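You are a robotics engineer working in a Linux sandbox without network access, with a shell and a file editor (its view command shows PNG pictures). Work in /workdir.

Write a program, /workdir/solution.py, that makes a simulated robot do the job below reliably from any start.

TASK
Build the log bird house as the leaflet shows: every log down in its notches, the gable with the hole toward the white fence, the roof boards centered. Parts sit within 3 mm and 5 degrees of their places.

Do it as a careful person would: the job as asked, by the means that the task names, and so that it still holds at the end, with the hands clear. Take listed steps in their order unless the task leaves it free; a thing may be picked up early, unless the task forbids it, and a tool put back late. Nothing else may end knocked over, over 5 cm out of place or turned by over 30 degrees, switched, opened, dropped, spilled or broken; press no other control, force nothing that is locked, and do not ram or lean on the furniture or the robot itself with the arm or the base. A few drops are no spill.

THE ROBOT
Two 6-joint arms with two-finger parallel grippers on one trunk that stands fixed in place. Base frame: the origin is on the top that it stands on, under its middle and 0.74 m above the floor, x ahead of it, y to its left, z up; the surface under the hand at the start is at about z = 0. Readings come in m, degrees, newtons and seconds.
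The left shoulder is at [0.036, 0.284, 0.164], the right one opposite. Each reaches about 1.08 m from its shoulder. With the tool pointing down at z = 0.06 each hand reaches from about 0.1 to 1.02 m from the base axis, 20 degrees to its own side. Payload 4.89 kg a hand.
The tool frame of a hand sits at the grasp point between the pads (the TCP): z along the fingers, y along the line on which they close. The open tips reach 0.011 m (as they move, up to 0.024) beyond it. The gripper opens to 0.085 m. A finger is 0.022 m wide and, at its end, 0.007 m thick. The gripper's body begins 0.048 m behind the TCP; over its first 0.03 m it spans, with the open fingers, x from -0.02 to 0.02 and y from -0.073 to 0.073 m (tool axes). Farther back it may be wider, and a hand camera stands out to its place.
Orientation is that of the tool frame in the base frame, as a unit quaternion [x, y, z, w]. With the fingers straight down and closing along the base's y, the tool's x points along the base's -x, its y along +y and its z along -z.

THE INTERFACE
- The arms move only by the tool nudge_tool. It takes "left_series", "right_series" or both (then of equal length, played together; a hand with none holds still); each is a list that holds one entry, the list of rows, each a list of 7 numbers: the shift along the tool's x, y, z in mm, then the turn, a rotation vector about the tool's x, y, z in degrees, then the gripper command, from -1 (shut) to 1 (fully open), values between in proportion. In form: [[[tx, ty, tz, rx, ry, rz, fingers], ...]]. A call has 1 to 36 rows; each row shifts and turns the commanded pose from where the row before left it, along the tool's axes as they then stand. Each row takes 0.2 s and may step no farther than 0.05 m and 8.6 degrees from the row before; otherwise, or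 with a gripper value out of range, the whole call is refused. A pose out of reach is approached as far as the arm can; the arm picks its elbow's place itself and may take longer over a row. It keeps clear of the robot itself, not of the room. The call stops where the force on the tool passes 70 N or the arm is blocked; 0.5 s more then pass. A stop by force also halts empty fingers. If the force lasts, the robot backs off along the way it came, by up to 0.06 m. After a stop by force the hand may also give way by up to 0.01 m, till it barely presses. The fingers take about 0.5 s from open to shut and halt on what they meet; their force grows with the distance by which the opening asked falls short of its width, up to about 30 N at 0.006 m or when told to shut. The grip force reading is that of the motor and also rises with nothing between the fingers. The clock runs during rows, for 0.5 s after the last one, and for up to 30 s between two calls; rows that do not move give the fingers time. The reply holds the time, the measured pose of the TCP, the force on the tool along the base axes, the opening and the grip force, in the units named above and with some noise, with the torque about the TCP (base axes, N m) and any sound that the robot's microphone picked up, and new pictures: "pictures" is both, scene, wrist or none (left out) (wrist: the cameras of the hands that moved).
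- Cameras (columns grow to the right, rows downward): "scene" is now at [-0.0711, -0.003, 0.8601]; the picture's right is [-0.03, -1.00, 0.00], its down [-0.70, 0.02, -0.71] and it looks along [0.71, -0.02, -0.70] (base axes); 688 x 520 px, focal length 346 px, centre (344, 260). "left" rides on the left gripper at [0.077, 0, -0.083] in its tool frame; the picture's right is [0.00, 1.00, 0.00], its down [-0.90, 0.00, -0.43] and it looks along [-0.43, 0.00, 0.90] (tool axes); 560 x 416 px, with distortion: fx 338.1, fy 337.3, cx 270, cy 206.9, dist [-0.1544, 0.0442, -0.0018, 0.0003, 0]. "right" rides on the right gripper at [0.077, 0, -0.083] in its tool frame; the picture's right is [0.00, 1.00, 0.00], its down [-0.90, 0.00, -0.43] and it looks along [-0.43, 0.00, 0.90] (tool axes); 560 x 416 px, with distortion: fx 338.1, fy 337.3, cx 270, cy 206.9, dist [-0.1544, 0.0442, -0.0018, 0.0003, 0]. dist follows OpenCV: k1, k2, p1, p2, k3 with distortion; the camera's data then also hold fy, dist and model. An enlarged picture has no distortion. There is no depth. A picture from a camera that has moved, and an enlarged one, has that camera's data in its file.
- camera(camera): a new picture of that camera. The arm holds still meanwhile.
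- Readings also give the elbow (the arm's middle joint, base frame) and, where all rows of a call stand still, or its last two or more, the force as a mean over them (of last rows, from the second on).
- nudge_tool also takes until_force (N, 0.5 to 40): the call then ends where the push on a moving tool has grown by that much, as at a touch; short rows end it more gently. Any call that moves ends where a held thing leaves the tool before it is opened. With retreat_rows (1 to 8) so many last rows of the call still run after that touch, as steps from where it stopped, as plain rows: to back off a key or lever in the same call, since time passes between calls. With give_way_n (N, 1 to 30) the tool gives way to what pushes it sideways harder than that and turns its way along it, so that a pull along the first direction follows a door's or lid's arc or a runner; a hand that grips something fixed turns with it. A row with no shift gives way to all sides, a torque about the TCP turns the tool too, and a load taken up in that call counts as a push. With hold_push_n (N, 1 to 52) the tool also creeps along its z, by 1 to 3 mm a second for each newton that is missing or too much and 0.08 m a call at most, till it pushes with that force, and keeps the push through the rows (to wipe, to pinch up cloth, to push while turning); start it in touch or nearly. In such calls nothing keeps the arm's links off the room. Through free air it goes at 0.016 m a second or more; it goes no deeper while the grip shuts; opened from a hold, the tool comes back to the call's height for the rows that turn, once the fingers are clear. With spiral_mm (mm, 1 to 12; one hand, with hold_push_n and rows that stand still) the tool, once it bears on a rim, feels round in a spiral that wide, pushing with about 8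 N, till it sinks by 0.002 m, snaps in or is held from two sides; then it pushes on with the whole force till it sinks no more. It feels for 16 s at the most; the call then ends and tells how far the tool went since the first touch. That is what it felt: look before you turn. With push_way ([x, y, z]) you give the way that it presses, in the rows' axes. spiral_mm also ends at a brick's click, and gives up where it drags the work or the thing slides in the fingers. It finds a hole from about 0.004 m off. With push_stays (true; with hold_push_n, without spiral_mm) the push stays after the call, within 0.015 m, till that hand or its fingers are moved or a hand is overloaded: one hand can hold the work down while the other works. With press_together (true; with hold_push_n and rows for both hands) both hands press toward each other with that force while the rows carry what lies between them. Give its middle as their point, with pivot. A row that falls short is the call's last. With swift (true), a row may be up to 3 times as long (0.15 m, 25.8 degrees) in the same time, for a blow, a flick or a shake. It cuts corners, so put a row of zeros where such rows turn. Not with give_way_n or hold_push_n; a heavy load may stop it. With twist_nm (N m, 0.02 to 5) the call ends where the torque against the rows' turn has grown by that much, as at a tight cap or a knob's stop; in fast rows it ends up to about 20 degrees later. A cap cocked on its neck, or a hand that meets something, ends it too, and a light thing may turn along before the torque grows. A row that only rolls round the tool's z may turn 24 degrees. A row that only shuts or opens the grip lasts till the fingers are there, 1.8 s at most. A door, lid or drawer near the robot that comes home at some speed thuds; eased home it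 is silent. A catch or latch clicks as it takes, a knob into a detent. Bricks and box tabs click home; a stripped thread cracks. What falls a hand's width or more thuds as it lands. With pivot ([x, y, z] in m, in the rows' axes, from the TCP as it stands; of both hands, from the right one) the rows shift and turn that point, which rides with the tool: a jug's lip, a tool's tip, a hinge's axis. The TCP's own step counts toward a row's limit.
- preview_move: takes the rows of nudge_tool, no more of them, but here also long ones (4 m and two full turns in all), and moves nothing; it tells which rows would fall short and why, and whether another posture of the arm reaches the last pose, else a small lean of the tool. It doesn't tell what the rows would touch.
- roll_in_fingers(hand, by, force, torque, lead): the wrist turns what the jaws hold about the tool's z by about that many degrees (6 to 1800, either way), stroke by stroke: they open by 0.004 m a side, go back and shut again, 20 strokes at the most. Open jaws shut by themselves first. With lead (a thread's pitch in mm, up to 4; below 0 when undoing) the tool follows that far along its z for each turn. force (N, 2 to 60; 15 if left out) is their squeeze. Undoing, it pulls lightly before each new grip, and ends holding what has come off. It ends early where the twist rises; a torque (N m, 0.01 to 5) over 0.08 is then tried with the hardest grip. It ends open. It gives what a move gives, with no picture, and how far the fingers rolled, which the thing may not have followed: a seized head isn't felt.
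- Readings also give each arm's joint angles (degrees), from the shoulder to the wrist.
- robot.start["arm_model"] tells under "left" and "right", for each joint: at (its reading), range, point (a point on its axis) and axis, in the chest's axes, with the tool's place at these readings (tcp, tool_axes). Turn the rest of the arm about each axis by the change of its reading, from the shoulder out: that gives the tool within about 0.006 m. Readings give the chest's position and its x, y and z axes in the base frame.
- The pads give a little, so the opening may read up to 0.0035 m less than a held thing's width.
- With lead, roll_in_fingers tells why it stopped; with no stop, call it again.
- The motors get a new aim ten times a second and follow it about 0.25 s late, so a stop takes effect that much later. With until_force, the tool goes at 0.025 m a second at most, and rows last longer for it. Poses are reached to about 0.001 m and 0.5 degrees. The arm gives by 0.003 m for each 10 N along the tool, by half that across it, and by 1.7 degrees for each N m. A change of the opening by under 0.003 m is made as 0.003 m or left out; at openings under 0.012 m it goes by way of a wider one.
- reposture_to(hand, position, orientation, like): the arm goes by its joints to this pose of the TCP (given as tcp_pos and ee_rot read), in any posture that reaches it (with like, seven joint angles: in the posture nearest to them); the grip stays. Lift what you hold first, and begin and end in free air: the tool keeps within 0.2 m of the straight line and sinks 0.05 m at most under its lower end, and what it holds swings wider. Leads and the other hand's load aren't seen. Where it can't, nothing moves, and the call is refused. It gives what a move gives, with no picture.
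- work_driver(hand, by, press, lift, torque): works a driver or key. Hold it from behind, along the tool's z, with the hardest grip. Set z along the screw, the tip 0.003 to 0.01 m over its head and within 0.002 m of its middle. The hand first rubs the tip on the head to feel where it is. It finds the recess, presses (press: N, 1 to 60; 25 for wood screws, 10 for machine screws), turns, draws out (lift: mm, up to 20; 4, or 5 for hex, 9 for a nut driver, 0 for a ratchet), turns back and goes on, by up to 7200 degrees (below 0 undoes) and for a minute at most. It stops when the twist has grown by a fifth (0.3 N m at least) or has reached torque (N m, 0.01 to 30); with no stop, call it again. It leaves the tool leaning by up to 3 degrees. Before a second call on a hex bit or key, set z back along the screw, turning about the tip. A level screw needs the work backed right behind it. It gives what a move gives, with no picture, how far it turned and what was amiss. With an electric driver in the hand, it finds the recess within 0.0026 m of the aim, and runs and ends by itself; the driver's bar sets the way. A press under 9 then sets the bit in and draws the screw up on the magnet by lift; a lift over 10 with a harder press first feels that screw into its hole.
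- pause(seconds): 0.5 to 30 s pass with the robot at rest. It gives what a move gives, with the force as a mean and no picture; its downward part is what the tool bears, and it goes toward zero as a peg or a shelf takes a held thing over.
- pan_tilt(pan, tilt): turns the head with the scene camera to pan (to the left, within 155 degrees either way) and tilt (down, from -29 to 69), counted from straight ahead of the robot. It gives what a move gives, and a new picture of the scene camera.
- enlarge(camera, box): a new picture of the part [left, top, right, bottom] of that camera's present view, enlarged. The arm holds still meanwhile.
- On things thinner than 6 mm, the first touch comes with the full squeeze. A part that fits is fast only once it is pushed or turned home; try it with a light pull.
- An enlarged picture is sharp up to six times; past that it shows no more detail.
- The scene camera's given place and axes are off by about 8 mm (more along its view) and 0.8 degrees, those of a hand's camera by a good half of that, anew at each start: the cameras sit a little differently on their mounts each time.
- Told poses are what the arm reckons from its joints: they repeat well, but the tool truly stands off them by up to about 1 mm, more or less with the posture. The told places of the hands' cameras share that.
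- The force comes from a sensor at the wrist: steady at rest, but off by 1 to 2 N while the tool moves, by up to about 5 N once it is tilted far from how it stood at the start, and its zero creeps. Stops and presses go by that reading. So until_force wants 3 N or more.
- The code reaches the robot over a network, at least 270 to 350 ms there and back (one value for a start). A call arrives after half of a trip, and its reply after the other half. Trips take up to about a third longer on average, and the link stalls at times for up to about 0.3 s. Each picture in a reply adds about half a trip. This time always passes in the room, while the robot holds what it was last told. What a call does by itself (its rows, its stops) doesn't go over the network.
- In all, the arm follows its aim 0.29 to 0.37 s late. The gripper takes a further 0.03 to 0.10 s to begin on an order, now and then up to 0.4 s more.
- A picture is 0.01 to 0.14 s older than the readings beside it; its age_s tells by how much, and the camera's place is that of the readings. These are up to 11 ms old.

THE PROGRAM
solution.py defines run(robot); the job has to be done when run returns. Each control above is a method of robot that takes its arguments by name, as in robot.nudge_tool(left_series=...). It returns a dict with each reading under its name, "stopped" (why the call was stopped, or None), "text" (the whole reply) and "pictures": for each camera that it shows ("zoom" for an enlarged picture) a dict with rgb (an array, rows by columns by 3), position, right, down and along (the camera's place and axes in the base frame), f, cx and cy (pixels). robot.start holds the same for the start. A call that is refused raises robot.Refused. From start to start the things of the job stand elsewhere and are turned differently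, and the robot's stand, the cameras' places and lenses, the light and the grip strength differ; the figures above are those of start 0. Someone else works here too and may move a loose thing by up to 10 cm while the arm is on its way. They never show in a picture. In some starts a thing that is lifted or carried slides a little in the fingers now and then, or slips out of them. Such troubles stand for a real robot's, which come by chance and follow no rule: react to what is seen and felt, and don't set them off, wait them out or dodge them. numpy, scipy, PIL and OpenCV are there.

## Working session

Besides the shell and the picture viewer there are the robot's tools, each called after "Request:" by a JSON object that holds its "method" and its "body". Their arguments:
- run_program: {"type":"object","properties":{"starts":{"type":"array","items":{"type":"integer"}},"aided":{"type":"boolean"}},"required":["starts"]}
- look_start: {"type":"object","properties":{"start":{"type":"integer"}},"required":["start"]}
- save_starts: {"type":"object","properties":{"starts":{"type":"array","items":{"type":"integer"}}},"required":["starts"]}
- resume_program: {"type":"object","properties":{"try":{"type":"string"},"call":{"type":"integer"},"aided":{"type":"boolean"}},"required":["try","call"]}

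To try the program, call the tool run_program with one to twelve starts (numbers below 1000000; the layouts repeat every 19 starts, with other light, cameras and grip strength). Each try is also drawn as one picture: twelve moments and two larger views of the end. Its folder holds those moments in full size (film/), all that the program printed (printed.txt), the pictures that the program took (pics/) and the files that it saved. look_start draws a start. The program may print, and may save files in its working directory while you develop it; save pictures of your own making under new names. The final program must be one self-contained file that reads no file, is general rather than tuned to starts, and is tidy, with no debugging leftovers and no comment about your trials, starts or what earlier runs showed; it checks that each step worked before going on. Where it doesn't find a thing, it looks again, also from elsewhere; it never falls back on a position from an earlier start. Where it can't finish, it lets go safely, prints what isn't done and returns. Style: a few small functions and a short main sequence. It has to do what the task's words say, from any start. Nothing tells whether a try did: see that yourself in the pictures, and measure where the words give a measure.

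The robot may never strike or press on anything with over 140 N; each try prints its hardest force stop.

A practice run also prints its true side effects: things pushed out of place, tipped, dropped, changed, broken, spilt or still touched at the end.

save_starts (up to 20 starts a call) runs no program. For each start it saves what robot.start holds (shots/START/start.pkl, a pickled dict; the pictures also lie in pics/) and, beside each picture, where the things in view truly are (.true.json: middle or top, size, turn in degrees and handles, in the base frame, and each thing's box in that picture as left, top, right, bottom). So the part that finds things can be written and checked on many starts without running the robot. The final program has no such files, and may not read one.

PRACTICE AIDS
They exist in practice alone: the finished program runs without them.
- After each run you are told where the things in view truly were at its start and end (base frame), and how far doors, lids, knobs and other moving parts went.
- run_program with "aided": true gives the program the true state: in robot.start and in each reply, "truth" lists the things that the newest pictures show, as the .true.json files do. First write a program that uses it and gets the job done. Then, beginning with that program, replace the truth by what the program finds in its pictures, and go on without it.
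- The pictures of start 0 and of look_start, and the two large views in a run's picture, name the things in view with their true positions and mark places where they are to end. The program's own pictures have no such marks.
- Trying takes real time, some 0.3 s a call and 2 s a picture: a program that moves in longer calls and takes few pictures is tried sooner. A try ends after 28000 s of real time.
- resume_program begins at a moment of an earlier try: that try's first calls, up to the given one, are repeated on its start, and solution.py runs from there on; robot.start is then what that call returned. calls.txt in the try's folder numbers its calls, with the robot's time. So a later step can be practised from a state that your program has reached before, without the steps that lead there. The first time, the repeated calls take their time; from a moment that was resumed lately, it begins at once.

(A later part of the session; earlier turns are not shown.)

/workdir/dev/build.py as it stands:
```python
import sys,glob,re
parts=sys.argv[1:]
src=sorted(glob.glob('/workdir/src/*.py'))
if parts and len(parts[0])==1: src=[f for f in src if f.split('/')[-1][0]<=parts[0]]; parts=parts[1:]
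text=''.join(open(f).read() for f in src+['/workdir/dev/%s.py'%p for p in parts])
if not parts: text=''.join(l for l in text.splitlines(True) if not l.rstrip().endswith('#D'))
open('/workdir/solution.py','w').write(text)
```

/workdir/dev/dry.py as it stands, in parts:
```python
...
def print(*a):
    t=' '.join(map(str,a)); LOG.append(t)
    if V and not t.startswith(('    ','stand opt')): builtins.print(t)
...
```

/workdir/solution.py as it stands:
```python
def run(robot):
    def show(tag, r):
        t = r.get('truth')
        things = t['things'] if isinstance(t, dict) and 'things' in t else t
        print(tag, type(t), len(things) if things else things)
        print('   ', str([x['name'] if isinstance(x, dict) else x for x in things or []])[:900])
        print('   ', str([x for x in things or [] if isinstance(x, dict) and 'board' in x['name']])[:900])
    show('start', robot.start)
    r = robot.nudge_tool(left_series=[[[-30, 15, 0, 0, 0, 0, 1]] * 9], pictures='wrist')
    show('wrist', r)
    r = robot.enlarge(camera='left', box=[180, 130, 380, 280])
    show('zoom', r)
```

```bash
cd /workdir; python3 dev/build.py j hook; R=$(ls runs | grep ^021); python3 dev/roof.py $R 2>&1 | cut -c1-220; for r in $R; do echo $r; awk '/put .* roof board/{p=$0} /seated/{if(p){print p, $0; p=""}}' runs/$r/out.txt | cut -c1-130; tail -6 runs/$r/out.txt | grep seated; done
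```

```text
021_start190 3 [75. 72. 81.] 0.93 [ 0.3  0.1 -1.1] 0.5 | 0.91 [ 0.2  0.3 -0.2] 0.9 | 0.57 [-0.2 -1.  -0.5] 2.5 | 0.62 [-0.1 -0.6 -0.3] 1.2
021_start191 3 [75. 64. 71.] 0.89 [-0.9  0.5 -0.6] 1.1 | 0.90 [-1.2  0.2 -0.4] 1.1 | 0.82 [-0.6 -0.2 -0.6] 0.8 | 0.71 [-0.2  0.2  0.1] 2.7
021_start192 3 [77. 74. 80.] 0.94 [ 0.3 -0.3 -0.8] 0.4 | 0.88 [ 1.8  0.5 -0.8] 1.4 | 0.56 [ 0.1 -0.7  0.3] 1.9 | 0.56 [ 0.2 -0.4  0. ] 1.4
021_start193 3 [66. 73. 85.] 0.90 [-0.3  0.4 -0.6] 1.2 | 0.92 [ 0.5  0.5 -0.5] 1.2 | 0.57 [-0.4 -0.6 -0.1] 1.0 | 0.62 [ 0.9  0.2 -0.6] 1.3
021_start194 3 [80. 79. 77.] 0.86 [ 0.3  0.3 -0.5] 0.4 | 0.90 [-0.6 -0.  -0.5] 0.6 | 0.87 [ 0.6 -0.4 -0.7] 0.2 | 0.60 [ 1.6 -0.5  0.7] 0.6
021_start198 3 [71. 76. 82.] 0.92 [-0.1  0.  -0.6] 0.8 | 0.89 [ 0.3  0.9 -0.2] 0.3 | 0.90 [-0.3 -0.4  0. ] 2.8 | 0.63 [ 0.5 -0.5 -0.3] 1.8
021_start201 3 [76. 76. 71.] 0.87 [-0.6  0.5 -0.3] 0.6 | 0.96 [ 0.6 -0.2 -0.6] 0.3 | 0.65 [-0.7 -0.5 -0.5] 2.6 | 0.74 [-1.4 -0.8  0.5] 0.6
021_start202 3 [78. 75. 80.] 0.91 [ 0.5  0.1 -0.8] 0.3 | 0.91 [ 0.2  0.4 -0.4] 1.0 | 0.57 [ 1.3 -0.9 -0.4] 2.9 | 0.64 [-0.4 -0.1 -0.4] 0.8
021_start204 3 [78. 71. 83.] 0.87 [-1.3  0.4 -0.1] 0.7 | 0.93 [ 0.6  0.3 -0.7] 0.9 | 0.60 [-1.3  0.  -0.1] 1.3 | 0.64 [ 0.5 -0.4  0.1] 1.4
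021_start205 3 [80. 74. 75.] 0.88 [-1.6  0.4 -0.6] 0.6 | 0.94 [ 1.1  0.2 -0.1] 0.9 | 0.70 [-2.2 -0.4 -0.3] 1.3 | 0.80 [ 0.6 -0.   0.1] 2.4
021_start207 3 [73. 78. 82.] 0.93 [-0.7  0.3 -0.7] 0.5 | 0.93 [-0.7  0.3 -0.5] 0.9 | 0.62 [-1.  -0.2  0.6] 0.8 | 0.61 [1.2 0.1 1. ] 1.0
021_start208 3 [66. 66. 72.] 0.87 [-1.1 -0.4 -0.1] 0.5 | 0.91 [ 2.1  0.1 -0.7] 0.4 | 0.59 [-2.  -0.   0.6] 0.9 | 0.72 [ 0.9 -0.2  1.1] 2.6
021_start190
  put left lower roof board [  0.  62. 116.]     seated 0.97 [ 0.38 -0.51  0.28  0.01  0.   -0.26] 85 84
  put left lower roof board [  0. -62. 116.]     seated 0.96 [-0.07 -0.14 -0.05 -0.    0.01 -0.15] 65 65
  put left upper roof board [  0.  32. 140.]     seated 0.84 [-0.31  0.32 -0.52 -0.01 -0.01 -0.32] 57 62
  put left upper roof board [  0. -32. 140.]     seated 0.83 [-0.47 -0.07 -0.27  0.02  0.08  0.06] 35 41
    seated 0.93 [ 0.73  0.71 -0.51  0.   -0.05 -0.17] 105 105
    seated 0.92 [-0.06 -0.32  0.12 -0.06 -0.11 -0.24] 115 113
021_start191
  put left lower roof board [  0.  62. 116.]     seated 0.90 [-1.14 -0.52  0.12  0.    0.02  0.26] 59 63
  put left lower roof board [  0. -62. 116.]     seated 0.95 [-1.08 -0.05  0.37 -0.    0.06  0.32] 67 68
  put left upper roof board [  0.  32. 140.]     seated 0.85 [ 0.23 -0.27 -0.98 -0.06  0.58  0.32] 35 46
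  put left upper roof board [  0. -32. 140.]     seated 0.68 [ 0.2   0.69 -0.46  0.    0.17  0.41] 32 25
    seated 0.89 [-1.39  0.11 -0.41  0.03  0.17  0.22] 97 97
    seated 0.92 [-1.2  -0.06 -0.29 -0.08  0.1   0.28] 123 124
021_start192
  put left lower roof board [  0. -62. 116.]     seated 0.93 [ 0.04 -0.26 -0.12 -0.01 -0.14 -0.38] 79 83
  put left lower roof board [  0.  62. 116.]     seated 0.94 [ 1.43 -0.24 -0.2  -0.01 -0.07 -0.11] 73 74
  put left upper roof board [  0. -32. 140.]     seated 0.87 [-0.07  0.34 -0.53  0.04 -0.09 -0.27] 63 62
  put right upper roof board [  0.  32. 140.]     seated 0.83 [ 0.65  0.37 -0.33  0.02 -0.06 -0.11] 57 59
    seated 0.86 [ 2.05 -0.07 -0.84  0.14 -0.1  -0.2 ] 99 99
    seated 0.94 [ 0.07 -0.49 -0.23 -0.01 -0.08 -0.35] 105 105
021_start193
  put left lower roof board [  0.  62. 116.]     seated 0.97 [ 0.13  0.24 -0.16 -0.   -0.    0.22] 86 87
  put left lower roof board [  0. -62. 116.]     seated 0.96 [-0.23 -0.54  0.09  0.01  0.01  0.34] 64 64
  put left upper roof board [  0.  32. 140.]     seated 0.92 [-0.09  0.08 -0.31  0.01  0.12  0.1 ] 58 60
  put left upper roof board [  0. -32. 140.]     seated 0.82 [-0.12 -0.3  -0.06  0.01  0.04  0.18] 42 43
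    seated 0.86 [-0.03  0.69 -0.06 -0.03 -0.    0.17] 86 97
    seated 0.91 [-0.45  0.16 -0.2  -0.08  0.05  0.03] 127 128
021_start194
  put right lower roof board [  0. -62. 116.]     seated 0.97 [ 0.4   0.18 -0.2  -0.02 -0.02  0.06] 79 79
  put left lower roof board [  0.  62. 116.]     seated 0.96 [-0.59 -0.61  0.59  0.    0.08 -0.22] 79 77
  put left upper roof board [  0.  32. 140.]     seated 0.83 [ 1.22  0.14 -0.45  0.01 -0.07 -0.29] 50 52
  put right upper roof board [  0. -32. 140.]     seated 0.80 [ 0.5   0.1   0.01  0.01 -0.04  0.19] 52 49
    seated 0.91 [-0.95 -0.17 -0.2  -0.03 -0.01 -0.1 ] 119 118
    seated 0.85 [ 0.41  0.03 -0.42  0.06 -0.05 -0.06] 84 84
021_start198
  put left lower roof board [  0.  62. 116.]     seated 0.96 [ 0.44  0.03 -0.08  0.   -0.09 -0.12] 78 77
  put left lower roof board [  0. -62. 116.]     seated 0.96 [-0.21 -0.32  0.18  0.01 -0.01  0.1 ] 65 65
  put left upper roof board [  0.  32. 140.]     seated 0.88 [-0.2   0.34 -0.51  0.02  0.03 -0.1 ] 62 58
  put left upper roof board [  0. -32. 140.]     seated 0.85 [-0.32 -0.25 -0.24 -0.    0.09  0.18] 42 44
    seated 0.92 [ 0.29  0.1  -0.16 -0.03  0.01 -0.04] 92 93
    seated 0.94 [ 0.18  0.17 -0.42  0.03 -0.   -0.02] 115 114
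021_start201
  put left lower roof board [  0.  62. 116.]     seated 0.98 [ 0.44 -0.13 -0.05  0.   -0.04  0.13] 62 62
  put left lower roof board [  0. -62. 116.]     seated 0.97 [-1.11  0.02  0.14 -0.02  0.03  0.01] 81 81
  put left upper roof board [  0.  32. 140.]     seated 0.72 [-2.04  0.08  0.3  -0.16 -0.    0.09] 113 104
  put right upper roof board [  0. -32. 140.]     seated 0.82 [ 0.14  0.35 -0.17  0.01 -0.02  0.15] 56 60
021_start202
  put left lower roof board [  0.  62. 116.]     seated 0.98 [ 0.28 -0.01 -0.09 -0.01 -0.15 -0.36] 83 82
  put left lower roof board [  0. -62. 116.]     seated 0.97 [ 0.23 -0.18  0.13  0.01  0.   -0.04] 63 62
  put left upper roof board [  0.  32. 140.]     seated 0.89 [-0.54  0.3  -0.5   0.03 -0.02 -0.16] 68 58
  put left upper roof board [  0. -32. 140.]     seated 0.82 [ 0.87 -0.01 -0.1   0.01  0.03  0.  ] 35 36
    seated 0.85 [ 0.37  1.05 -0.3   0.02 -0.04 -0.21] 83 93
    seated 0.92 [ 0.39 -0.63 -0.33  0.   -0.07 -0.2 ] 125 123
021_start204
  put left lower roof board [  0.  62. 116.]     seated 0.95 [ 0.34  0.62 -0.39 -0.01 -0.07  0.16] 79 82
  put left lower roof board [  0. -62. 116.]     seated 0.95 [-1.06 -0.23  0.11 -0.01  0.09  0.26] 82 80
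  put left upper roof board [  0.  32. 140.]     seated 0.88 [-0.37  0.26 -0.55  0.04  0.05  0.11] 64 66
  put right upper roof board [  0. -32. 140.]     seated 0.83 [ 0.03  0.24 -2.02  0.03 -0.18  0.28] 25 46
    seated 0.90 [-0.49 -0.39 -0.4   0.03  0.26  0.17] 123 122
    seated 0.94 [-0.23  0.35 -0.55 -0.02  0.1   0.23] 115 114
021_start205
  put left lower roof board [  0.  62. 116.]     seated 0.96 [ 0.42 -0.09  0.08  0.03  0.09 -0.13] 84 84
  put left lower roof board [  0. -62. 116.]     seated 0.95 [-0.68  0.19 -0.34 -0.01  0.   -0.12] 82 82
  put left upper roof board [  0.  32. 140.]     seated 0.91 [-0.68  0.23 -0.29  0.06  0.08 -0.2 ] 65 63
  put right upper roof board [  0. -32. 140.]     seated 0.77 [-0.66 -0.01  0.02  0.    0.1   0.08] 42 47
    seated 0.89 [-0.25  0.65 -0.33 -0.01  0.01 -0.11] 109 110
    seated 0.94 [ 0.1  -0.33 -0.03 -0.1   0.03 -0.22] 108 108
021_start207
  put left lower roof board [  0.  62. 116.]     seated 0.98 [-0.58 -0.01 -0.03  0.    0.04 -0.16] 71 71
  put left lower roof board [  0. -62. 116.]     seated 0.96 [-0.01 -0.03 -0.02 -0.01 -0.05 -0.08] 83 84
  put left upper roof board [  0.  32. 140.]     seated 0.90 [ 0.73  0.15 -0.08  0.03  0.06 -0.32] 57 63
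  put left upper roof board [  0. -32. 140.]     seated 0.84 [-0.12  0.   -0.12  0.    0.03  0.03] 40 41
    seated 0.93 [-0.17  0.11 -0.4   0.05 -0.08  0.05] 103 102
    seated 0.93 [-1.15 -0.2  -0.65  0.05  0.06 -0.15] 132 132
021_start208
  put left lower roof board [  0.  62. 116.]     seated 0.97 [ 0.81  0.02 -0.4   0.02 -0.16  0.02] 85 85
  put left lower roof board [  0. -62. 116.]     seated 0.95 [-0.89 -0.46  0.48  0.    0.03  0.02] 79 79
  put left upper roof board [  0.  32. 140.]     seated 0.90 [-0.24 -0.06 -0.49  0.01  0.    0.12] 57 60
  put left upper roof board [  0. -32. 140.]     seated 0.78 [-0.11  0.29 -0.44 -0.02 -0.02  0.  ] 51 51
    seated 0.92 [-0.13 -0.66 -0.12 -0.    0.16 -0.01] 123 124
    seated 0.91 [ 1.52  0.85 -0.26 -0.05 -0.06  0.19] 109 106
```

```bash
cd /workdir; grep -c "stands anew" runs/02[01]_*/out.txt | awk -F: '$2>1'; tail -5 solution.py; python3 -c "
print([988+k for k in (5,6,7,9,10,13,16,0,2,12,17,18)], 988%19)"
```

```text
def run(robot):
    np.set_printoptions(precision=2, suppress=True, linewidth=170)
    global ROBOT
    ROBOT = _Recorder(robot)
    _run(ROBOT)
[993, 994, 995, 997, 998, 1001, 1004, 988, 990, 1000, 1005, 1006] 0
```

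Request:
{"method": "run_program", "body": {"starts": [993,994,995,997,998,1001,1004,988,990,1000,1005,1006]}}

```text
start 993: the program ran to its end; ended at 1691 s after 599 calls; force stops 0; side effects: none; picture: runs/023_start993/film.png
truly, at the start (base frame, m): bird house floor middle [0.833, 0.03, 0.022], turned 90.0 degrees; short log middle [0.63, 0.196, 0.011], turned -79.0 degrees; short log middle [0.647, -0.04, 0.011], turned -57.0 degrees; short log middle [0.654, -0.198, 0.011], turned -115.0 degrees; short log middle [0.664, -0.478, 0.011], turned -174.0 degrees; short log middle [0.71, -0.337, 0.011], turned 177.0 degrees; short log middle [0.715, -0.38, 0.011], turned 179.0 degrees; long log middle [0.83, -0.171, 0.011], turned -178.0 degrees; long log middle [0.993, -0.065, 0.011], turned -102.0 degrees; long log middle [0.923, -0.227, 0.011], turned 178.0 degrees; long log middle [0.898, -0.3, 0.011], turned 178.0 degrees; long log middle [0.825, -0.48, 0.011], turned 131.0 degrees; long log middle [0.966, -0.445, 0.011], turned 65.0 degrees; long log middle [0.914, 0.17, 0.011], turned 177.0 degrees; entrance gable middle [0.757, 0.256, 0.03], turned 73.0 degrees; plain gable middle [0.693, 0.258, 0.03], turned 87.0 degrees
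truly, at the end (base frame, m): bird house floor middle [0.832, 0.03, 0.022], turned 90.0 degrees; short log middle [0.875, 0.03, 0.055], turned -90.0 degrees; short log middle [0.755, 0.03, 0.033], turned -90.0 degrees; short log middle [0.875, 0.03, 0.033], turned -90.0 degrees; short log middle [0.755, 0.03, 0.055], turned -90.0 degrees; short log middle [0.755, 0.03, 0.077], turned -90.0 degrees; short log middle [0.875, 0.03, 0.077], turned 90.0 degrees; long log middle [0.815, -0.015, 0.066], turned -180.0 degrees; long log middle [0.815, 0.075, 0.044], turned -180.0 degrees; long log middle [0.815, -0.015, 0.088], turned 180.0 degrees; long log middle [0.815, 0.03, 0.146], turned 0.0 degrees; long log middle [0.815, 0.075, 0.066], turned 180.0 degrees; long log middle [0.815, 0.075, 0.088], turned 0.0 degrees; long log middle [0.815, -0.015, 0.044], turned 180.0 degrees; entrance gable middle [0.875, 0.03, 0.118], turned 90.0 degrees; plain gable middle [0.756, 0.03, 0.118], turned -90.0 degrees
Looking again: the part slipped out of the left hand.
Looking again: the plain gable does not sit in its place.
The bird house is built.

start 994: the program ran to its end; ended at 1351 s after 513 calls; force stops 0; side effects: none; picture: runs/023_start994/film.png
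truly, at the start (base frame, m): bird house floor middle [0.792, 0.009, 0.022], turned -88.0 degrees; short log middle [0.682, -0.116, 0.011], turned 176.0 degrees; short log middle [0.698, -0.179, 0.011], turned -180.0 degrees; short log middle [0.715, -0.232, 0.011], turned 179.0 degrees; short log middle [0.828, -0.28, 0.011], turned 7.0 degrees; short log middle [0.557, -0.238, 0.011], turned 98.0 degrees; short log middle [0.947, -0.508, 0.011], turned -140.0 degrees; long log middle [0.91, -0.118, 0.011], turned -179.0 degrees; long log middle [0.91, -0.168, 0.011], turned 179.0 degrees; long log middle [0.773, -0.425, 0.011], turned 101.0 degrees; long log middle [0.933, -0.215, 0.011], turned -5.0 degrees; long log middle [0.91, -0.327, 0.011], turned -179.0 degrees; long log middle [0.91, -0.38, 0.011], turned 179.0 degrees; long log middle [0.897, 0.16, 0.011], turned -168.0 degrees; entrance gable middle [0.608, 0.091, 0.03], turned -73.0 degrees; plain gable middle [0.659, 0.25, 0.03], turned 155.0 degrees
truly, at the end (base frame, m): bird house floor middle [0.792, 0.009, 0.022], turned -88.0 degrees; short log middle [0.75, 0.008, 0.033], turned 92.0 degrees; short log middle [0.751, 0.007, 0.077], turned 92.0 degrees; short log middle [0.87, 0.011, 0.033], turned 92.0 degrees; short log middle [0.871, 0.011, 0.077], turned -88.0 degrees; short log middle [0.87, 0.011, 0.055], turned -88.0 degrees; short log middle [0.751, 0.007, 0.055], turned 92.0 degrees; long log middle [0.809, 0.054, 0.044], turned -178.0 degrees; long log middle [0.809, 0.054, 0.088], turned -178.0 degrees; long log middle [0.809, 0.054, 0.066], turned 2.0 degrees; long log middle [0.811, 0.009, 0.146], turned 2.0 degrees; long log middle [0.813, -0.036, 0.088], turned -178.0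 degrees; long log middle [0.812, -0.035, 0.066], turned -178.0 degrees; long log middle [0.812, -0.036, 0.044], turned -178.0 degrees; entrance gable middle [0.751, 0.007, 0.118], turned -87.0 degrees; plain gable middle [0.871, 0.011, 0.118], turned -88.0 degrees
Looking again: the left arm did not get through (stopped in row 9 (left hand): the held thing left the tool; the commanded pose is now the measured one).
Looking again: the part slipped out of the left hand.
The bird house is built.

start 995: the program ran to its end; ended at 1340 s after 505 calls; force stops 0; side effects: none; picture: runs/023_start995/film.png
truly, at the start (base frame, m): bird house floor middle [0.804, 0.044, 0.022], turned 90.0 degrees; short log middle [0.489, -0.241, 0.011], turned 22.0 degrees; short log middle [0.682, -0.142, 0.011], turned 160.0 degrees; short log middle [0.677, -0.245, 0.011], turned 163.0 degrees; short log middle [0.691, -0.502, 0.011], turned 29.0 degrees; short log middle [0.919, -0.507, 0.011], turned 153.0 degrees; short log middle [0.676, -0.35, 0.011], turned -145.0 degrees; long log middle [0.901, -0.086, 0.011], turned 177.0 degrees; long log middle [0.911, -0.149, 0.011], turned -174.0 degrees; long log middle [0.912, -0.215, 0.011], turned 175.0 degrees; long log middle [0.894, -0.279, 0.011], turned 175.0 degrees; long log middle [0.902, -0.335, 0.011], turned 177.0 degrees; long log middle [0.926, -0.389, 0.011], turned -171.0 degrees; long log middle [0.903, 0.169, 0.011], turned 177.0 degrees; entrance gable middle [0.707, 0.305, 0.03], turned -107.0 degrees; plain gable middle [0.616, 0.228, 0.03], turned -101.0 degrees
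truly, at the end (base frame, m): bird house floor middle [0.804, 0.044, 0.022], turned 90.0 degrees; short log middle [0.728, 0.044, 0.055], turned 90.0 degrees; short log middle [0.727, 0.044, 0.033], turned -90.0 degrees; short log middle [0.848, 0.045, 0.055], turned 90.0 degrees; short log middle [0.847, 0.044, 0.033], turned -90.0 degrees; short log middle [0.727, 0.044, 0.077], turned -90.0 degrees; short log middle [0.848, 0.044, 0.077], turned -90.0 degrees; long log middle [0.788, 0.09, 0.044], turned -180.0 degrees; long log middle [0.789, 0.045, 0.146], turned 180.0 degrees; long log middle [0.788, 0.0, 0.088], turned 180.0 degrees; long log middle [0.788, 0.089, 0.088], turned 0.0 degrees; long log middle [0.788, 0.089, 0.066], turned 0.0 degrees; long log middle [0.787, -0.001, 0.066], turned 180.0 degrees; long log middle [0.788, 0.0, 0.044], turned -180.0 degrees; entrance gable middle [0.848, 0.044, 0.118], turned -91.0 degrees; plain gable middle [0.728, 0.045, 0.118], turned -90.0 degrees
Looking again: the left hand missed its part.
The bird house is built.

start 997: the program ran to its end; ended at 1266 s after 491 calls; force stops 0; side effects: none; picture: runs/023_start997/film.png
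truly, at the start (base frame, m): bird house floor middle [0.87, -0.022, 0.022], turned 85.0 degrees; short log middle [0.674, -0.178, 0.011], turned -178.0 degrees; short log middle [0.732, -0.224, 0.011], turned -175.0 degrees; short log middle [0.694, -0.271, 0.011], turned 178.0 degrees; short log middle [0.496, -0.356, 0.011], turned 62.0 degrees; short log middle [0.636, -0.379, 0.011], turned -168.0 degrees; short log middle [0.813, -0.517, 0.011], turned -29.0 degrees; long log middle [0.896, -0.167, 0.011], turned -174.0 degrees; long log middle [0.916, -0.226, 0.011], turned 177.0 degrees; long log middle [0.917, -0.268, 0.011], turned 179.0 degrees; long log middle [0.848, -0.327, 0.011], turned 172.0 degrees; long log middle [0.91, -0.377, 0.011], turned -179.0 degrees; long log middle [0.929, -0.537, 0.011], turned -80.0 degrees; long log middle [0.826, 0.118, 0.011], turned 170.0 degrees; entrance gable middle [0.685, 0.017, 0.03], turned 72.0 degrees; plain gable middle [0.615, 0.165, 0.03], turned -91.0 degrees
truly, at the end (base frame, m): bird house floor middle [0.87, -0.022, 0.022], turned 85.0 degrees; short log middle [0.913, -0.026, 0.055], turned 85.0 degrees; short log middle [0.793, -0.016, 0.033], turned -95.0 degrees; short log middle [0.912, -0.025, 0.077], turned 85.0 degrees; short log middle [0.793, -0.016, 0.077], turned 85.0 degrees; short log middle [0.912, -0.026, 0.033], turned 85.0 degrees; short log middle [0.793, -0.016, 0.055], turned 85.0 degrees; long log middle [0.849, -0.066, 0.044], turned 175.0 degrees; long log middle [0.853, -0.021, 0.146], turned 175.0 degrees; long log middle [0.848, -0.065, 0.088], turned 175.0 degrees; long log middle [0.849, -0.065, 0.066], turned 175.0 degrees; long log middle [0.857, 0.024,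 0.088], turned -5.0 degrees; long log middle [0.857, 0.024, 0.066], turned -5.0 degrees; long log middle [0.857, 0.024, 0.044], turned 176.0 degrees; entrance gable middle [0.912, -0.026, 0.118], turned 85.0 degrees; plain gable middle [0.793, -0.015, 0.118], turned 85.0 degrees
The bird house is built.

start 998: the program ran to its end; ended at 1221 s after 485 calls; force stops 0; side effects: none; picture: runs/023_start998/film.png
truly, at the start (base frame, m): bird house floor middle [0.718, -0.076, 0.022], turned 85.0 degrees; short log middle [0.728, -0.217, 0.011], turned 170.0 degrees; short log middle [0.702, -0.269, 0.011], turned 177.0 degrees; short log middle [0.715, -0.321, 0.011], turned 179.0 degrees; short log middle [0.718, -0.361, 0.011], turned 178.0 degrees; short log middle [0.598, -0.396, 0.011], turned -91.0 degrees; short log middle [0.654, -0.59, 0.011], turned 96.0 degrees; long log middle [0.996, -0.12, 0.011], turned -111.0 degrees; long log middle [0.903, -0.279, 0.011], turned 179.0 degrees; long log middle [0.907, -0.328, 0.011], turned -5.0 degrees; long log middle [0.918, -0.374, 0.011], turned -178.0 degrees; long log middle [0.865, -0.421, 0.011], turned 1.0 degrees; long log middle [0.897, -0.01, 0.011], turned -107.0 degrees; entrance gable middle [0.638, 0.14, 0.03], turned 120.0 degrees; plain gable middle [0.656, 0.299, 0.03], turned -142.0 degrees; green roof board middle [0.934, 0.126, 0.005], turned 89.0 degrees
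truly, at the end (base frame, m): bird house floor middle [0.718, -0.076, 0.022], turned 85.0 degrees; short log middle [0.641, -0.069, 0.033], turned -95.0 degrees; short log middle [0.761, -0.079, 0.055], turned -95.0 degrees; short log middle [0.641, -0.069, 0.077], turned -95.0 degrees; short log middle [0.76, -0.079, 0.077], turned -94.0 degrees; short log middle [0.641, -0.069, 0.055], turned 86.0 degrees; short log middle [0.76, -0.079, 0.033], turned -95.0 degrees; long log middle [0.702, -0.073, 0.146], turned 175.0 degrees; long log middle [0.697, -0.119, 0.044], turned 175.0 degrees; long log middle [0.704, -0.029, 0.066], turned -5.0 degrees; long log middle [0.705, -0.029, 0.088], turned 176.0 degrees; long log middle [0.697, -0.119, 0.066], turned -4.0 degrees; long log middle [0.697, -0.119, 0.088], turned -5.0 degrees; long log middle [0.704, -0.029, 0.044], turned -5.0 degrees; entrance gable middle [0.761, -0.079, 0.118], turned -95.0 degrees; plain gable middle [0.641, -0.069, 0.118], turned -95.0 degrees
Looking again: the part slipped out of the left hand.
The bird house is built.

start 1001: the program ran to its end; ended at 1259 s after 475 calls; force stops 0; side effects: none; picture: runs/023_start1001/film.png
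truly, at the start (base frame, m): bird house floor middle [0.825, 0.013, 0.022], turned 92.0 degrees; short log middle [0.702, -0.119, 0.011], turned 178.0 degrees; short log middle [0.727, -0.303, 0.011], turned 25.0 degrees; short log middle [0.715, -0.221, 0.011], turned 179.0 degrees; short log middle [0.843, -0.45, 0.011], turned -19.0 degrees; short log middle [0.57, -0.271, 0.011], turned -104.0 degrees; short log middle [0.561, -0.401, 0.011], turned 178.0 degrees; long log middle [0.921, -0.12, 0.011], turned 174.0 degrees; long log middle [0.912, -0.167, 0.011], turned 179.0 degrees; long log middle [0.899, -0.223, 0.011], turned 176.0 degrees; long log middle [0.908, -0.281, 0.011], turned 179.0 degrees; long log middle [0.927, -0.33, 0.011], turned -180.0 degrees; long log middle [0.868, -0.378, 0.011], turned -178.0 degrees; long log middle [0.658, 0.033, 0.011], turned -94.0 degrees; entrance gable middle [0.637, 0.322, 0.03], turned -81.0 degrees; plain gable middle [0.896, 0.235, 0.03], turned 1.0 degrees
truly, at the end (base frame, m): bird house floor middle [0.825, 0.013, 0.022], turned 92.0 degrees; short log middle [0.748, 0.01, 0.033], turned -88.0 degrees; short log middle [0.749, 0.01, 0.055], turned -88.0 degrees; short log middle [0.869, 0.015, 0.055], turned 92.0 degrees; short log middle [0.749, 0.01, 0.077], turned 92.0 degrees; short log middle [0.868, 0.014, 0.033], turned 92.0 degrees; short log middle [0.869, 0.014, 0.077], turned 92.0 degrees; long log middle [0.808, 0.057, 0.066], turned -178.0 degrees; long log middle [0.81, -0.033, 0.066], turned -178.0 degrees; long log middle [0.81, -0.033, 0.088], turned -178.0 degrees; long log middle [0.807, 0.057, 0.088], turned 2.0 degrees; long log middle [0.809, 0.012, 0.146], turned -178.0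 degrees; long log middle [0.81, -0.033, 0.044], turned 2.0 degrees; long log middle [0.807, 0.057, 0.044], turned -178.0 degrees; entrance gable middle [0.868, 0.014, 0.118], turned -89.0 degrees; plain gable middle [0.748, 0.01, 0.118], turned -88.0 degrees
Looking again: the right hand missed its part.
The bird house is built.

start 1004: the program ran to its end; ended at 1435 s after 546 calls; force stops 0; side effects: none; picture: runs/023_start1004/film.png
truly, at the start (base frame, m): bird house floor middle [0.804, 0.037, 0.022], turned 89.0 degrees; short log middle [0.656, -0.092, 0.011], turned 177.0 degrees; short log middle [0.701, -0.221, 0.011], turned 12.0 degrees; short log middle [0.628, 0.027, 0.011], turned -108.0 degrees; short log middle [0.647, -0.159, 0.011], turned -174.0 degrees; short log middle [0.715, -0.286, 0.011], turned 176.0 degrees; short log middle [0.713, -0.357, 0.011], turned 170.0 degrees; long log middle [0.904, -0.11, 0.011], turned -168.0 degrees; long log middle [0.928, -0.17, 0.011], turned 179.0 degrees; long log middle [0.896, -0.247, 0.011], turned 15.0 degrees; long log middle [0.719, -0.457, 0.011], turned 24.0 degrees; long log middle [0.908, -0.318, 0.011], turned -175.0 degrees; long log middle [0.93, -0.449, 0.011], turned -42.0 degrees; long log middle [0.613, 0.29, 0.011], turned -94.0 degrees; entrance gable middle [0.73, 0.248, 0.03], turned -85.0 degrees; plain gable middle [0.664, 0.268, 0.03], turned 92.0 degrees
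truly, at the end (base frame, m): bird house floor middle [0.804, 0.037, 0.022], turned 89.0 degrees; short log middle [0.847, 0.036, 0.033], turned -91.0 degrees; short log middle [0.847, 0.036, 0.055], turned -91.0 degrees; short log middle [0.727, 0.038, 0.033], turned -91.0 degrees; short log middle [0.727, 0.038, 0.055], turned -91.0 degrees; short log middle [0.848, 0.036, 0.077], turned 89.0 degrees; short log middle [0.728, 0.038, 0.077], turned -91.0 degrees; long log middle [0.788, 0.082, 0.044], turned 179.0 degrees; long log middle [0.789, 0.083, 0.088], turned 179.0 degrees; long log middle [0.787, -0.008, 0.066], turned -1.0 degrees; long log middle [0.787, -0.008, 0.044], turned -1.0 degrees; long log middle [0.787, -0.007, 0.088], turned 179.0 degrees; long log middle [0.788, 0.082, 0.066], turned -1.0 degrees; long log middle [0.788, 0.038, 0.146], turned 179.0 degrees; entrance gable middle [0.848, 0.037, 0.118], turned -91.0 degrees; plain gable middle [0.728, 0.039, 0.118], turned 89.0 degrees
Looking again: the part slipped out of the left hand.
The bird house is built.

start 988: the program ran to its end; ended at 1590 s after 566 calls; force stops 0; side effects: none; picture: runs/023_start988/film.png
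truly, at the start (base frame, m): bird house floor middle [0.824, 0.031, 0.022], turned 93.0 degrees; short log middle [0.71, -0.106, 0.011], turned 174.0 degrees; short log middle [0.721, -0.192, 0.011], turned -159.0 degrees; short log middle [0.738, -0.331, 0.011], turned 7.0 degrees; short log middle [0.719, -0.272, 0.011], turned 171.0 degrees; short log middle [0.685, -0.479, 0.011], turned 5.0 degrees; short log middle [0.687, -0.407, 0.011], turned 159.0 degrees; long log middle [0.907, -0.117, 0.011], turned 178.0 degrees; long log middle [0.926, -0.173, 0.011], turned 173.0 degrees; long log middle [0.919, -0.219, 0.011], turned -180.0 degrees; long log middle [0.918, -0.266, 0.011], turned -179.0 degrees; long log middle [0.921, -0.469, 0.011], turned -152.0 degrees; long log middle [0.929, -0.344, 0.011], turned 25.0 degrees; long log middle [0.835, 0.163, 0.011], turned -176.0 degrees; entrance gable middle [0.73, 0.285, 0.03], turned 102.0 degrees; plain gable middle [0.654, 0.206, 0.03], turned 79.0 degrees
truly, at the end (base frame, m): bird house floor middle [0.824, 0.031, 0.022], turned 93.0 degrees; short log middle [0.747, 0.027, 0.033], turned -87.0 degrees; short log middle [0.747, 0.027, 0.055], turned -87.0 degrees; short log middle [0.748, 0.027, 0.077], turned 93.0 degrees; short log middle [0.868, 0.033, 0.077], turned 93.0 degrees; short log middle [0.867, 0.033, 0.033], turned -87.0 degrees; short log middle [0.867, 0.033, 0.055], turned 93.0 degrees; long log middle [0.805, 0.075, 0.044], turned -177.0 degrees; long log middle [0.808, 0.031, 0.146], turned -177.0 degrees; long log middle [0.81, -0.015, 0.066], turned -177.0 degrees; long log middle [0.81, -0.015, 0.088], turned -177.0 degrees; long log middle [0.806, 0.075, 0.088], turned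 -177.0 degrees; long log middle [0.805, 0.074, 0.066], turned 3.0 degrees; long log middle [0.809, -0.015, 0.044], turned -177.0 degrees; entrance gable middle [0.868, 0.034, 0.118], turned -87.0 degrees; plain gable middle [0.748, 0.028, 0.118], turned 93.0 degrees
Looking again: the short log is not where it was.
The bird house is built.

start 990: the program ran to its end; ended at 1642 s after 599 calls; force stops 0; side effects: none; picture: runs/023_start990/film.png
truly, at the start (base frame, m): bird house floor middle [0.839, 0.034, 0.022], turned -95.0 degrees; short log middle [0.719, -0.097, 0.011], turned -175.0 degrees; short log middle [0.711, -0.176, 0.011], turned -178.0 degrees; short log middle [0.652, -0.255, 0.011], turned 159.0 degrees; short log middle [0.649, 0.013, 0.011], turned 76.0 degrees; short log middle [0.643, -0.34, 0.011], turned -174.0 degrees; short log middle [0.621, -0.459, 0.011], turned -153.0 degrees; long log middle [0.919, -0.108, 0.011], turned 177.0 degrees; long log middle [0.913, -0.177, 0.011], turned 179.0 degrees; long log middle [0.899, -0.238, 0.011], turned 173.0 degrees; long log middle [0.868, -0.465, 0.011], turned -177.0 degrees; long log middle [0.921, -0.313, 0.011], turned -173.0 degrees; long log middle [0.931, -0.368, 0.011], turned 179.0 degrees; long log middle [0.905, 0.162, 0.011], turned -179.0 degrees; entrance gable middle [0.738, 0.444, 0.03], turned 70.0 degrees; plain gable middle [0.679, 0.192, 0.03], turned 85.0 degrees
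truly, at the end (base frame, m): bird house floor middle [0.839, 0.034, 0.022], turned -95.0 degrees; short log middle [0.916, 0.027, 0.077], turned 85.0 degrees; short log middle [0.797, 0.037, 0.055], turned 85.0 degrees; short log middle [0.916, 0.027, 0.055], turned -95.0 degrees; short log middle [0.797, 0.038, 0.033], turned -95.0 degrees; short log middle [0.797, 0.038, 0.077], turned -95.0 degrees; short log middle [0.916, 0.027, 0.033], turned 85.0 degrees; long log middle [0.852, -0.012, 0.044], turned 175.0 degrees; long log middle [0.861, 0.077, 0.066], turned 175.0 degrees; long log middle [0.853, -0.012, 0.088], turned 174.0 degrees; long log middle [0.853, -0.012, 0.066], turned -5.0 degrees; long log middle [0.861, 0.078, 0.088], turned 175.0 degrees; long log middle [0.856, 0.033, 0.146], turned 174.0 degrees; long log middle [0.861, 0.077, 0.044], turned 175.0 degrees; entrance gable middle [0.797, 0.039, 0.118], turned -95.0 degrees; plain gable middle [0.917, 0.027, 0.118], turned 85.0 degrees
Looking again: the part slipped out of the right hand.
Looking again: the gable with the hole does not go down.
Looking again: the part slipped out of the left hand.
The bird house is built.

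start 1000: the program ran to its end; ended at 1403 s after 538 calls; force stops 0; side effects: none; picture: runs/023_start1000/film.png
truly, at the start (base frame, m): bird house floor middle [0.802, 0.004, 0.022], turned 89.0 degrees; short log middle [0.699, -0.124, 0.011], turned -174.0 degrees; short log middle [0.691, -0.176, 0.011], turned 179.0 degrees; short log middle [0.667, -0.225, 0.011], turned 175.0 degrees; short log middle [0.709, -0.285, 0.011], turned 180.0 degrees; short log middle [0.715, -0.327, 0.011], turned -179.0 degrees; short log middle [0.622, -0.424, 0.011], turned 121.0 degrees; long log middle [0.93, -0.222, 0.011], turned 174.0 degrees; long log middle [0.956, 0.025, 0.011], turned 90.0 degrees; long log middle [0.911, -0.136, 0.011], turned 173.0 degrees; long log middle [0.898, -0.28, 0.011], turned 179.0 degrees; long log middle [0.896, -0.332, 0.011], turned -176.0 degrees; long log middle [0.874, -0.476, 0.011], turned 163.0 degrees; long log middle [0.615, 0.068, 0.011], turned 75.0 degrees; entrance gable middle [0.75, 0.213, 0.03], turned 102.0 degrees; plain gable middle [0.63, 0.272, 0.03], turned -75.0 degrees
truly, at the end (base frame, m): bird house floor middle [0.802, 0.004, 0.022], turned 89.0 degrees; short log middle [0.724, 0.006, 0.033], turned 89.0 degrees; short log middle [0.725, 0.006, 0.055], turned -91.0 degrees; short log middle [0.845, 0.003, 0.055], turned 89.0 degrees; short log middle [0.845, 0.004, 0.077], turned 89.0 degrees; short log middle [0.725, 0.005, 0.077], turned -91.0 degrees; short log middle [0.844, 0.003, 0.033], turned 89.0 degrees; long log middle [0.784, -0.04, 0.066], turned 179.0 degrees; long log middle [0.785, 0.049, 0.044], turned 179.0 degrees; long log middle [0.786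, 0.049, 0.066], turned 179.0 degrees; long log middle [0.785, 0.005, 0.146], turned 179.0 degrees; long log middle [0.786, 0.05, 0.088], turned 179.0 degrees; long log middle [0.784, -0.04, 0.088], turned 179.0 degrees; long log middle [0.784, -0.04, 0.044], turned -1.0 degrees; entrance gable middle [0.845, 0.004, 0.118], turned 89.0 degrees; plain gable middle [0.725, 0.006, 0.118], turned 89.0 degrees
Looking again: the part slipped out of the left hand.
Looking again: the left arm did not get through (stopped in row 6 (left hand): the held thing left the tool; the commanded pose is now the measured one).
The bird house is built.

start 1005: the program ran to its end; ended at 1275 s after 499 calls; force stops 0; side effects: none; picture: runs/023_start1005/film.png
truly, at the start (base frame, m): bird house floor middle [0.833, 0.03, 0.022], turned 90.0 degrees; short log middle [0.69, -0.109, 0.011], turned 173.0 degrees; short log middle [0.676, -0.164, 0.011], turned -179.0 degrees; short log middle [0.711, -0.211, 0.011], turned -172.0 degrees; short log middle [0.608, -0.286, 0.011], turned -22.0 degrees; short log middle [0.776, -0.493, 0.011], turned -145.0 degrees; short log middle [0.602, -0.413, 0.011], turned 52.0 degrees; long log middle [0.929, -0.114, 0.011], turned -178.0 degrees; long log middle [0.929, -0.164, 0.011], turned -180.0 degrees; long log middle [0.933, -0.224, 0.011], turned -177.0 degrees; long log middle [0.881, -0.272, 0.011], turned 175.0 degrees; long log middle [0.908, -0.336, 0.011], turned 177.0 degrees; long log middle [0.895, -0.381, 0.011], turned 179.0 degrees; long log middle [0.868, 0.164, 0.011], turned -171.0 degrees; entrance gable middle [0.747, 0.374, 0.03], turned -160.0 degrees; plain gable middle [0.632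, 0.139, 0.03], turned 61.0 degrees
truly, at the end (base frame, m): bird house floor middle [0.833, 0.03, 0.022], turned 90.0 degrees; short log middle [0.875, 0.03, 0.033], turned -90.0 degrees; short log middle [0.876, 0.03, 0.055], turned 90.0 degrees; short log middle [0.755, 0.03, 0.055], turned -90.0 degrees; short log middle [0.876, 0.03, 0.077], turned 90.0 degrees; short log middle [0.755, 0.03, 0.033], turned 90.0 degrees; short log middle [0.756, 0.031, 0.077], turned 90.0 degrees; long log middle [0.816, 0.075, 0.044], turned -180.0 degrees; long log middle [0.816, 0.075, 0.088], turned 180.0 degrees; long log middle [0.816, 0.031, 0.146], turned -180.0 degrees; long log middle [0.816, 0.075, 0.066], turned 0.0 degrees; long log middle [0.816, -0.015, 0.088], turned 180.0 degrees; long log middle [0.816, -0.014, 0.066], turned -180.0 degrees; long log middle [0.816, -0.015, 0.044], turned 180.0 degrees; entrance gable middle [0.876, 0.031, 0.118], turned -90.0 degrees; plain gable middle [0.756, 0.03, 0.118], turned 90.0 degrees
The bird house is built.

start 1006: the program ran to its end; ended at 1780 s after 636 calls; force stops 0; side effects: none; picture: runs/023_start1006/film.png
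truly, at the start (base frame, m): bird house floor middle [0.901, 0.04, 0.022], turned 92.0 degrees; short log middle [0.712, -0.14, 0.011], turned -176.0 degrees; short log middle [0.673, -0.017, 0.011], turned -166.0 degrees; short log middle [0.717, -0.21, 0.011], turned 176.0 degrees; short log middle [0.695, -0.28, 0.011], turned -178.0 degrees; short log middle [0.692, -0.326, 0.011], turned -179.0 degrees; short log middle [0.684, -0.433, 0.011], turned 168.0 degrees; long log middle [0.902, -0.098, 0.011], turned -179.0 degrees; long log middle [0.918, -0.194, 0.011], turned -171.0 degrees; long log middle [0.871, -0.429, 0.011], turned 172.0 degrees; long log middle [0.925, -0.262, 0.011], turned 180.0 degrees; long log middle [0.92, -0.335, 0.011], turned -175.0 degrees; long log middle [0.902, -0.379, 0.011], turned 180.0 degrees; long log middle [0.889, 0.175, 0.011], turned 177.0 degrees; entrance gable middle [0.622, 0.348, 0.03], turned -167.0 degrees; plain gable middle [0.717, 0.148, 0.03], turned 69.0 degrees
truly, at the end (base frame, m): bird house floor middle [0.901, 0.04, 0.022], turned 92.0 degrees; short log middle [0.824, 0.037, 0.055], turned 92.0 degrees; short log middle [0.824, 0.037, 0.033], turned -88.0 degrees; short log middle [0.943, 0.041, 0.033], turned -88.0 degrees; short log middle [0.824, 0.036, 0.077], turned 93.0 degrees; short log middle [0.944, 0.041, 0.077], turned 93.0 degrees; short log middle [0.944, 0.042, 0.055], turned 92.0 degrees; long log middle [0.885, -0.006, 0.044], turned -178.0 degrees; long log middle [0.887, -0.006, 0.088], turned -178.0 degrees; long log middle [0.886, -0.006, 0.066], turned 2.0 degrees; long log middle [0.883, 0.084, 0.066], turned -178.0 degrees; long log middle [0.882, 0.084, 0.088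], turned -178.0 degrees; long log middle [0.885, 0.039, 0.146], turned -178.0 degrees; long log middle [0.882, 0.084, 0.044], turned -178.0 degrees; entrance gable middle [0.945, 0.041, 0.118], turned -87.0 degrees; plain gable middle [0.825, 0.037, 0.118], turned 93.0 degrees
Looking again: the right hand missed its part.
The bird house is built.
```

```bash
cd /workdir; for d in runs/023_*; do echo $d leant $(grep -c leant $d/out.txt) thud $(grep -c -i "thud" $d/out.txt) jams $(grep -c "down stopped" $d/out.txt); grep leant $d/out.txt | cut -c1-140 | head -5; done; python3 dev/roof.py $(ls runs | grep ^023) 2>&1 | cut -c1-220
```

```text
runs/023_start1000 leant 0 thud 0 jams 0
runs/023_start1001 leant 0 thud 0 jams 0
runs/023_start1004 leant 0 thud 0 jams 4
runs/023_start1005 leant 0 thud 0 jams 1
runs/023_start1006 leant 0 thud 0 jams 0
runs/023_start988 leant 0 thud 0 jams 4
runs/023_start990 leant 0 thud 0 jams 8
runs/023_start993 leant 0 thud 0 jams 0
runs/023_start994 leant 0 thud 0 jams 2
runs/023_start995 leant 0 thud 0 jams 0
runs/023_start997 leant 0 thud 0 jams 0
runs/023_start998 leant 0 thud 0 jams 3
023_start1000 3 [79. 73. 76.] 0.87 [-0.1  0.3 -1. ] 0.5 | 0.92 [-0.2  0.1 -0.3] 1.0 | 0.79 [-0.7 -0.5 -0.9] 0.7 | 0.71 [ 0.8 -0.1 -0.3] 1.1
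023_start1001 3 [80. 77. 79.] 0.92 [ 0.3  0.3 -0.7] 0.4 | 0.93 [ 0.4  0.3 -0.6] 1.1 | 0.60 [ 0.1 -0.6 -0.2] 2.4 | 0.60 [2.3 0.2 1. ] 0.9
023_start1004 3 [77. 74. 76.] 0.93 [-0.5  0.6 -0.5] 0.8 | 0.90 [ 1.4  0.1 -0.1] 0.6 | 0.63 [-1.  -0.6  0.3] 0.9 | 0.64 [ 1.9 -0.8  0.2] 1.8
023_start1005 3 [75. 62. 75.] 0.85 [-1.7 -0.2 -1. ] 0.4 | 0.84 [ 0.1  0.4 -0.5] 1.1 | 0.63 [ 0.4 -0.3  0.1] 1.2 | 0.69 [ 0.1 -1.2 -0.9] 0.9
023_start1006 3 [66. 68. 78.] 0.86 [-1.6 -0.6 -0.8] 0.8 | 0.84 [ 1.4  0.5 -0.9] 1.3 | 0.55 [-2.5 -0.1  0.8] 0.2 | 0.57 [2.3 0.6 1. ] 2.4
023_start988 3 [72. 68. 87.] 0.91 [-1.3  0.3 -0.5] 0.7 | 0.93 [-0.1  0.5 -0.2] 1.4 | 0.59 [-1.5 -0.3  0.8] 0.4 | 0.64 [ 1.1 -0.3 -0.2] 2.2
023_start990 3 [79. 62. 73.] 0.92 [ 0.  -0.6 -0.6] 0.9 | 0.87 [-1.7  0.1 -1. ] 0.4 | 0.84 [-0.1 -0.2 -0.1] 2.4 | 0.58 [-1.3 -0.6 -0.3] 2.1
023_start993 3 [74. 67. 78.] 0.87 [-0.9  0.  -0.6] 0.2 | 0.88 [ 1.5  0.6 -0.7] 1.0 | 0.58 [-0.1 -0.7 -0.6] 2.2 | 0.57 [ 2.2 -1.4 -0.8] 2.0
023_start994 3 [78. 78. 82.] 0.90 [ 2.   0.4 -0.7] 0.9 | 0.88 [-1.6  0.4 -0.6] 0.1 | 0.60 [2.7 0.2 0.9] 0.6 | 0.60 [-2.2 -0.3 -0.1] 2.1
023_start995 3 [80. 79. 74.] 0.89 [-0.5  0.1 -1. ] 0.6 | 0.93 [ 1.2  0.  -0.2] 1.1 | 0.62 [ 0.1 -0.9 -0.7] 1.6 | 0.73 [ 1.8 -0.1 -0.1] 1.9
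023_start997 3 [82. 78. 72.] 0.88 [ 0.3  0.4 -0.4] 0.4 | 0.89 [ 0.3  0.1 -0.5] 0.7 | 0.57 [ 0.9 -1.1 -0.4] 2.4 | 0.62 [ 0.9  0.2 -0.4] 2.7
023_start998 3 [74. 77. 86.] 0.84 [ 0.1  0.  -0.6] 0.2 | 0.92 [ 0.8  0.4 -0.1] 0.2 | 0.58 [-2.3 -0.2  0.9] 0.4 | 0.70 [ 1.6  0.4 -0.7] 2.0
```

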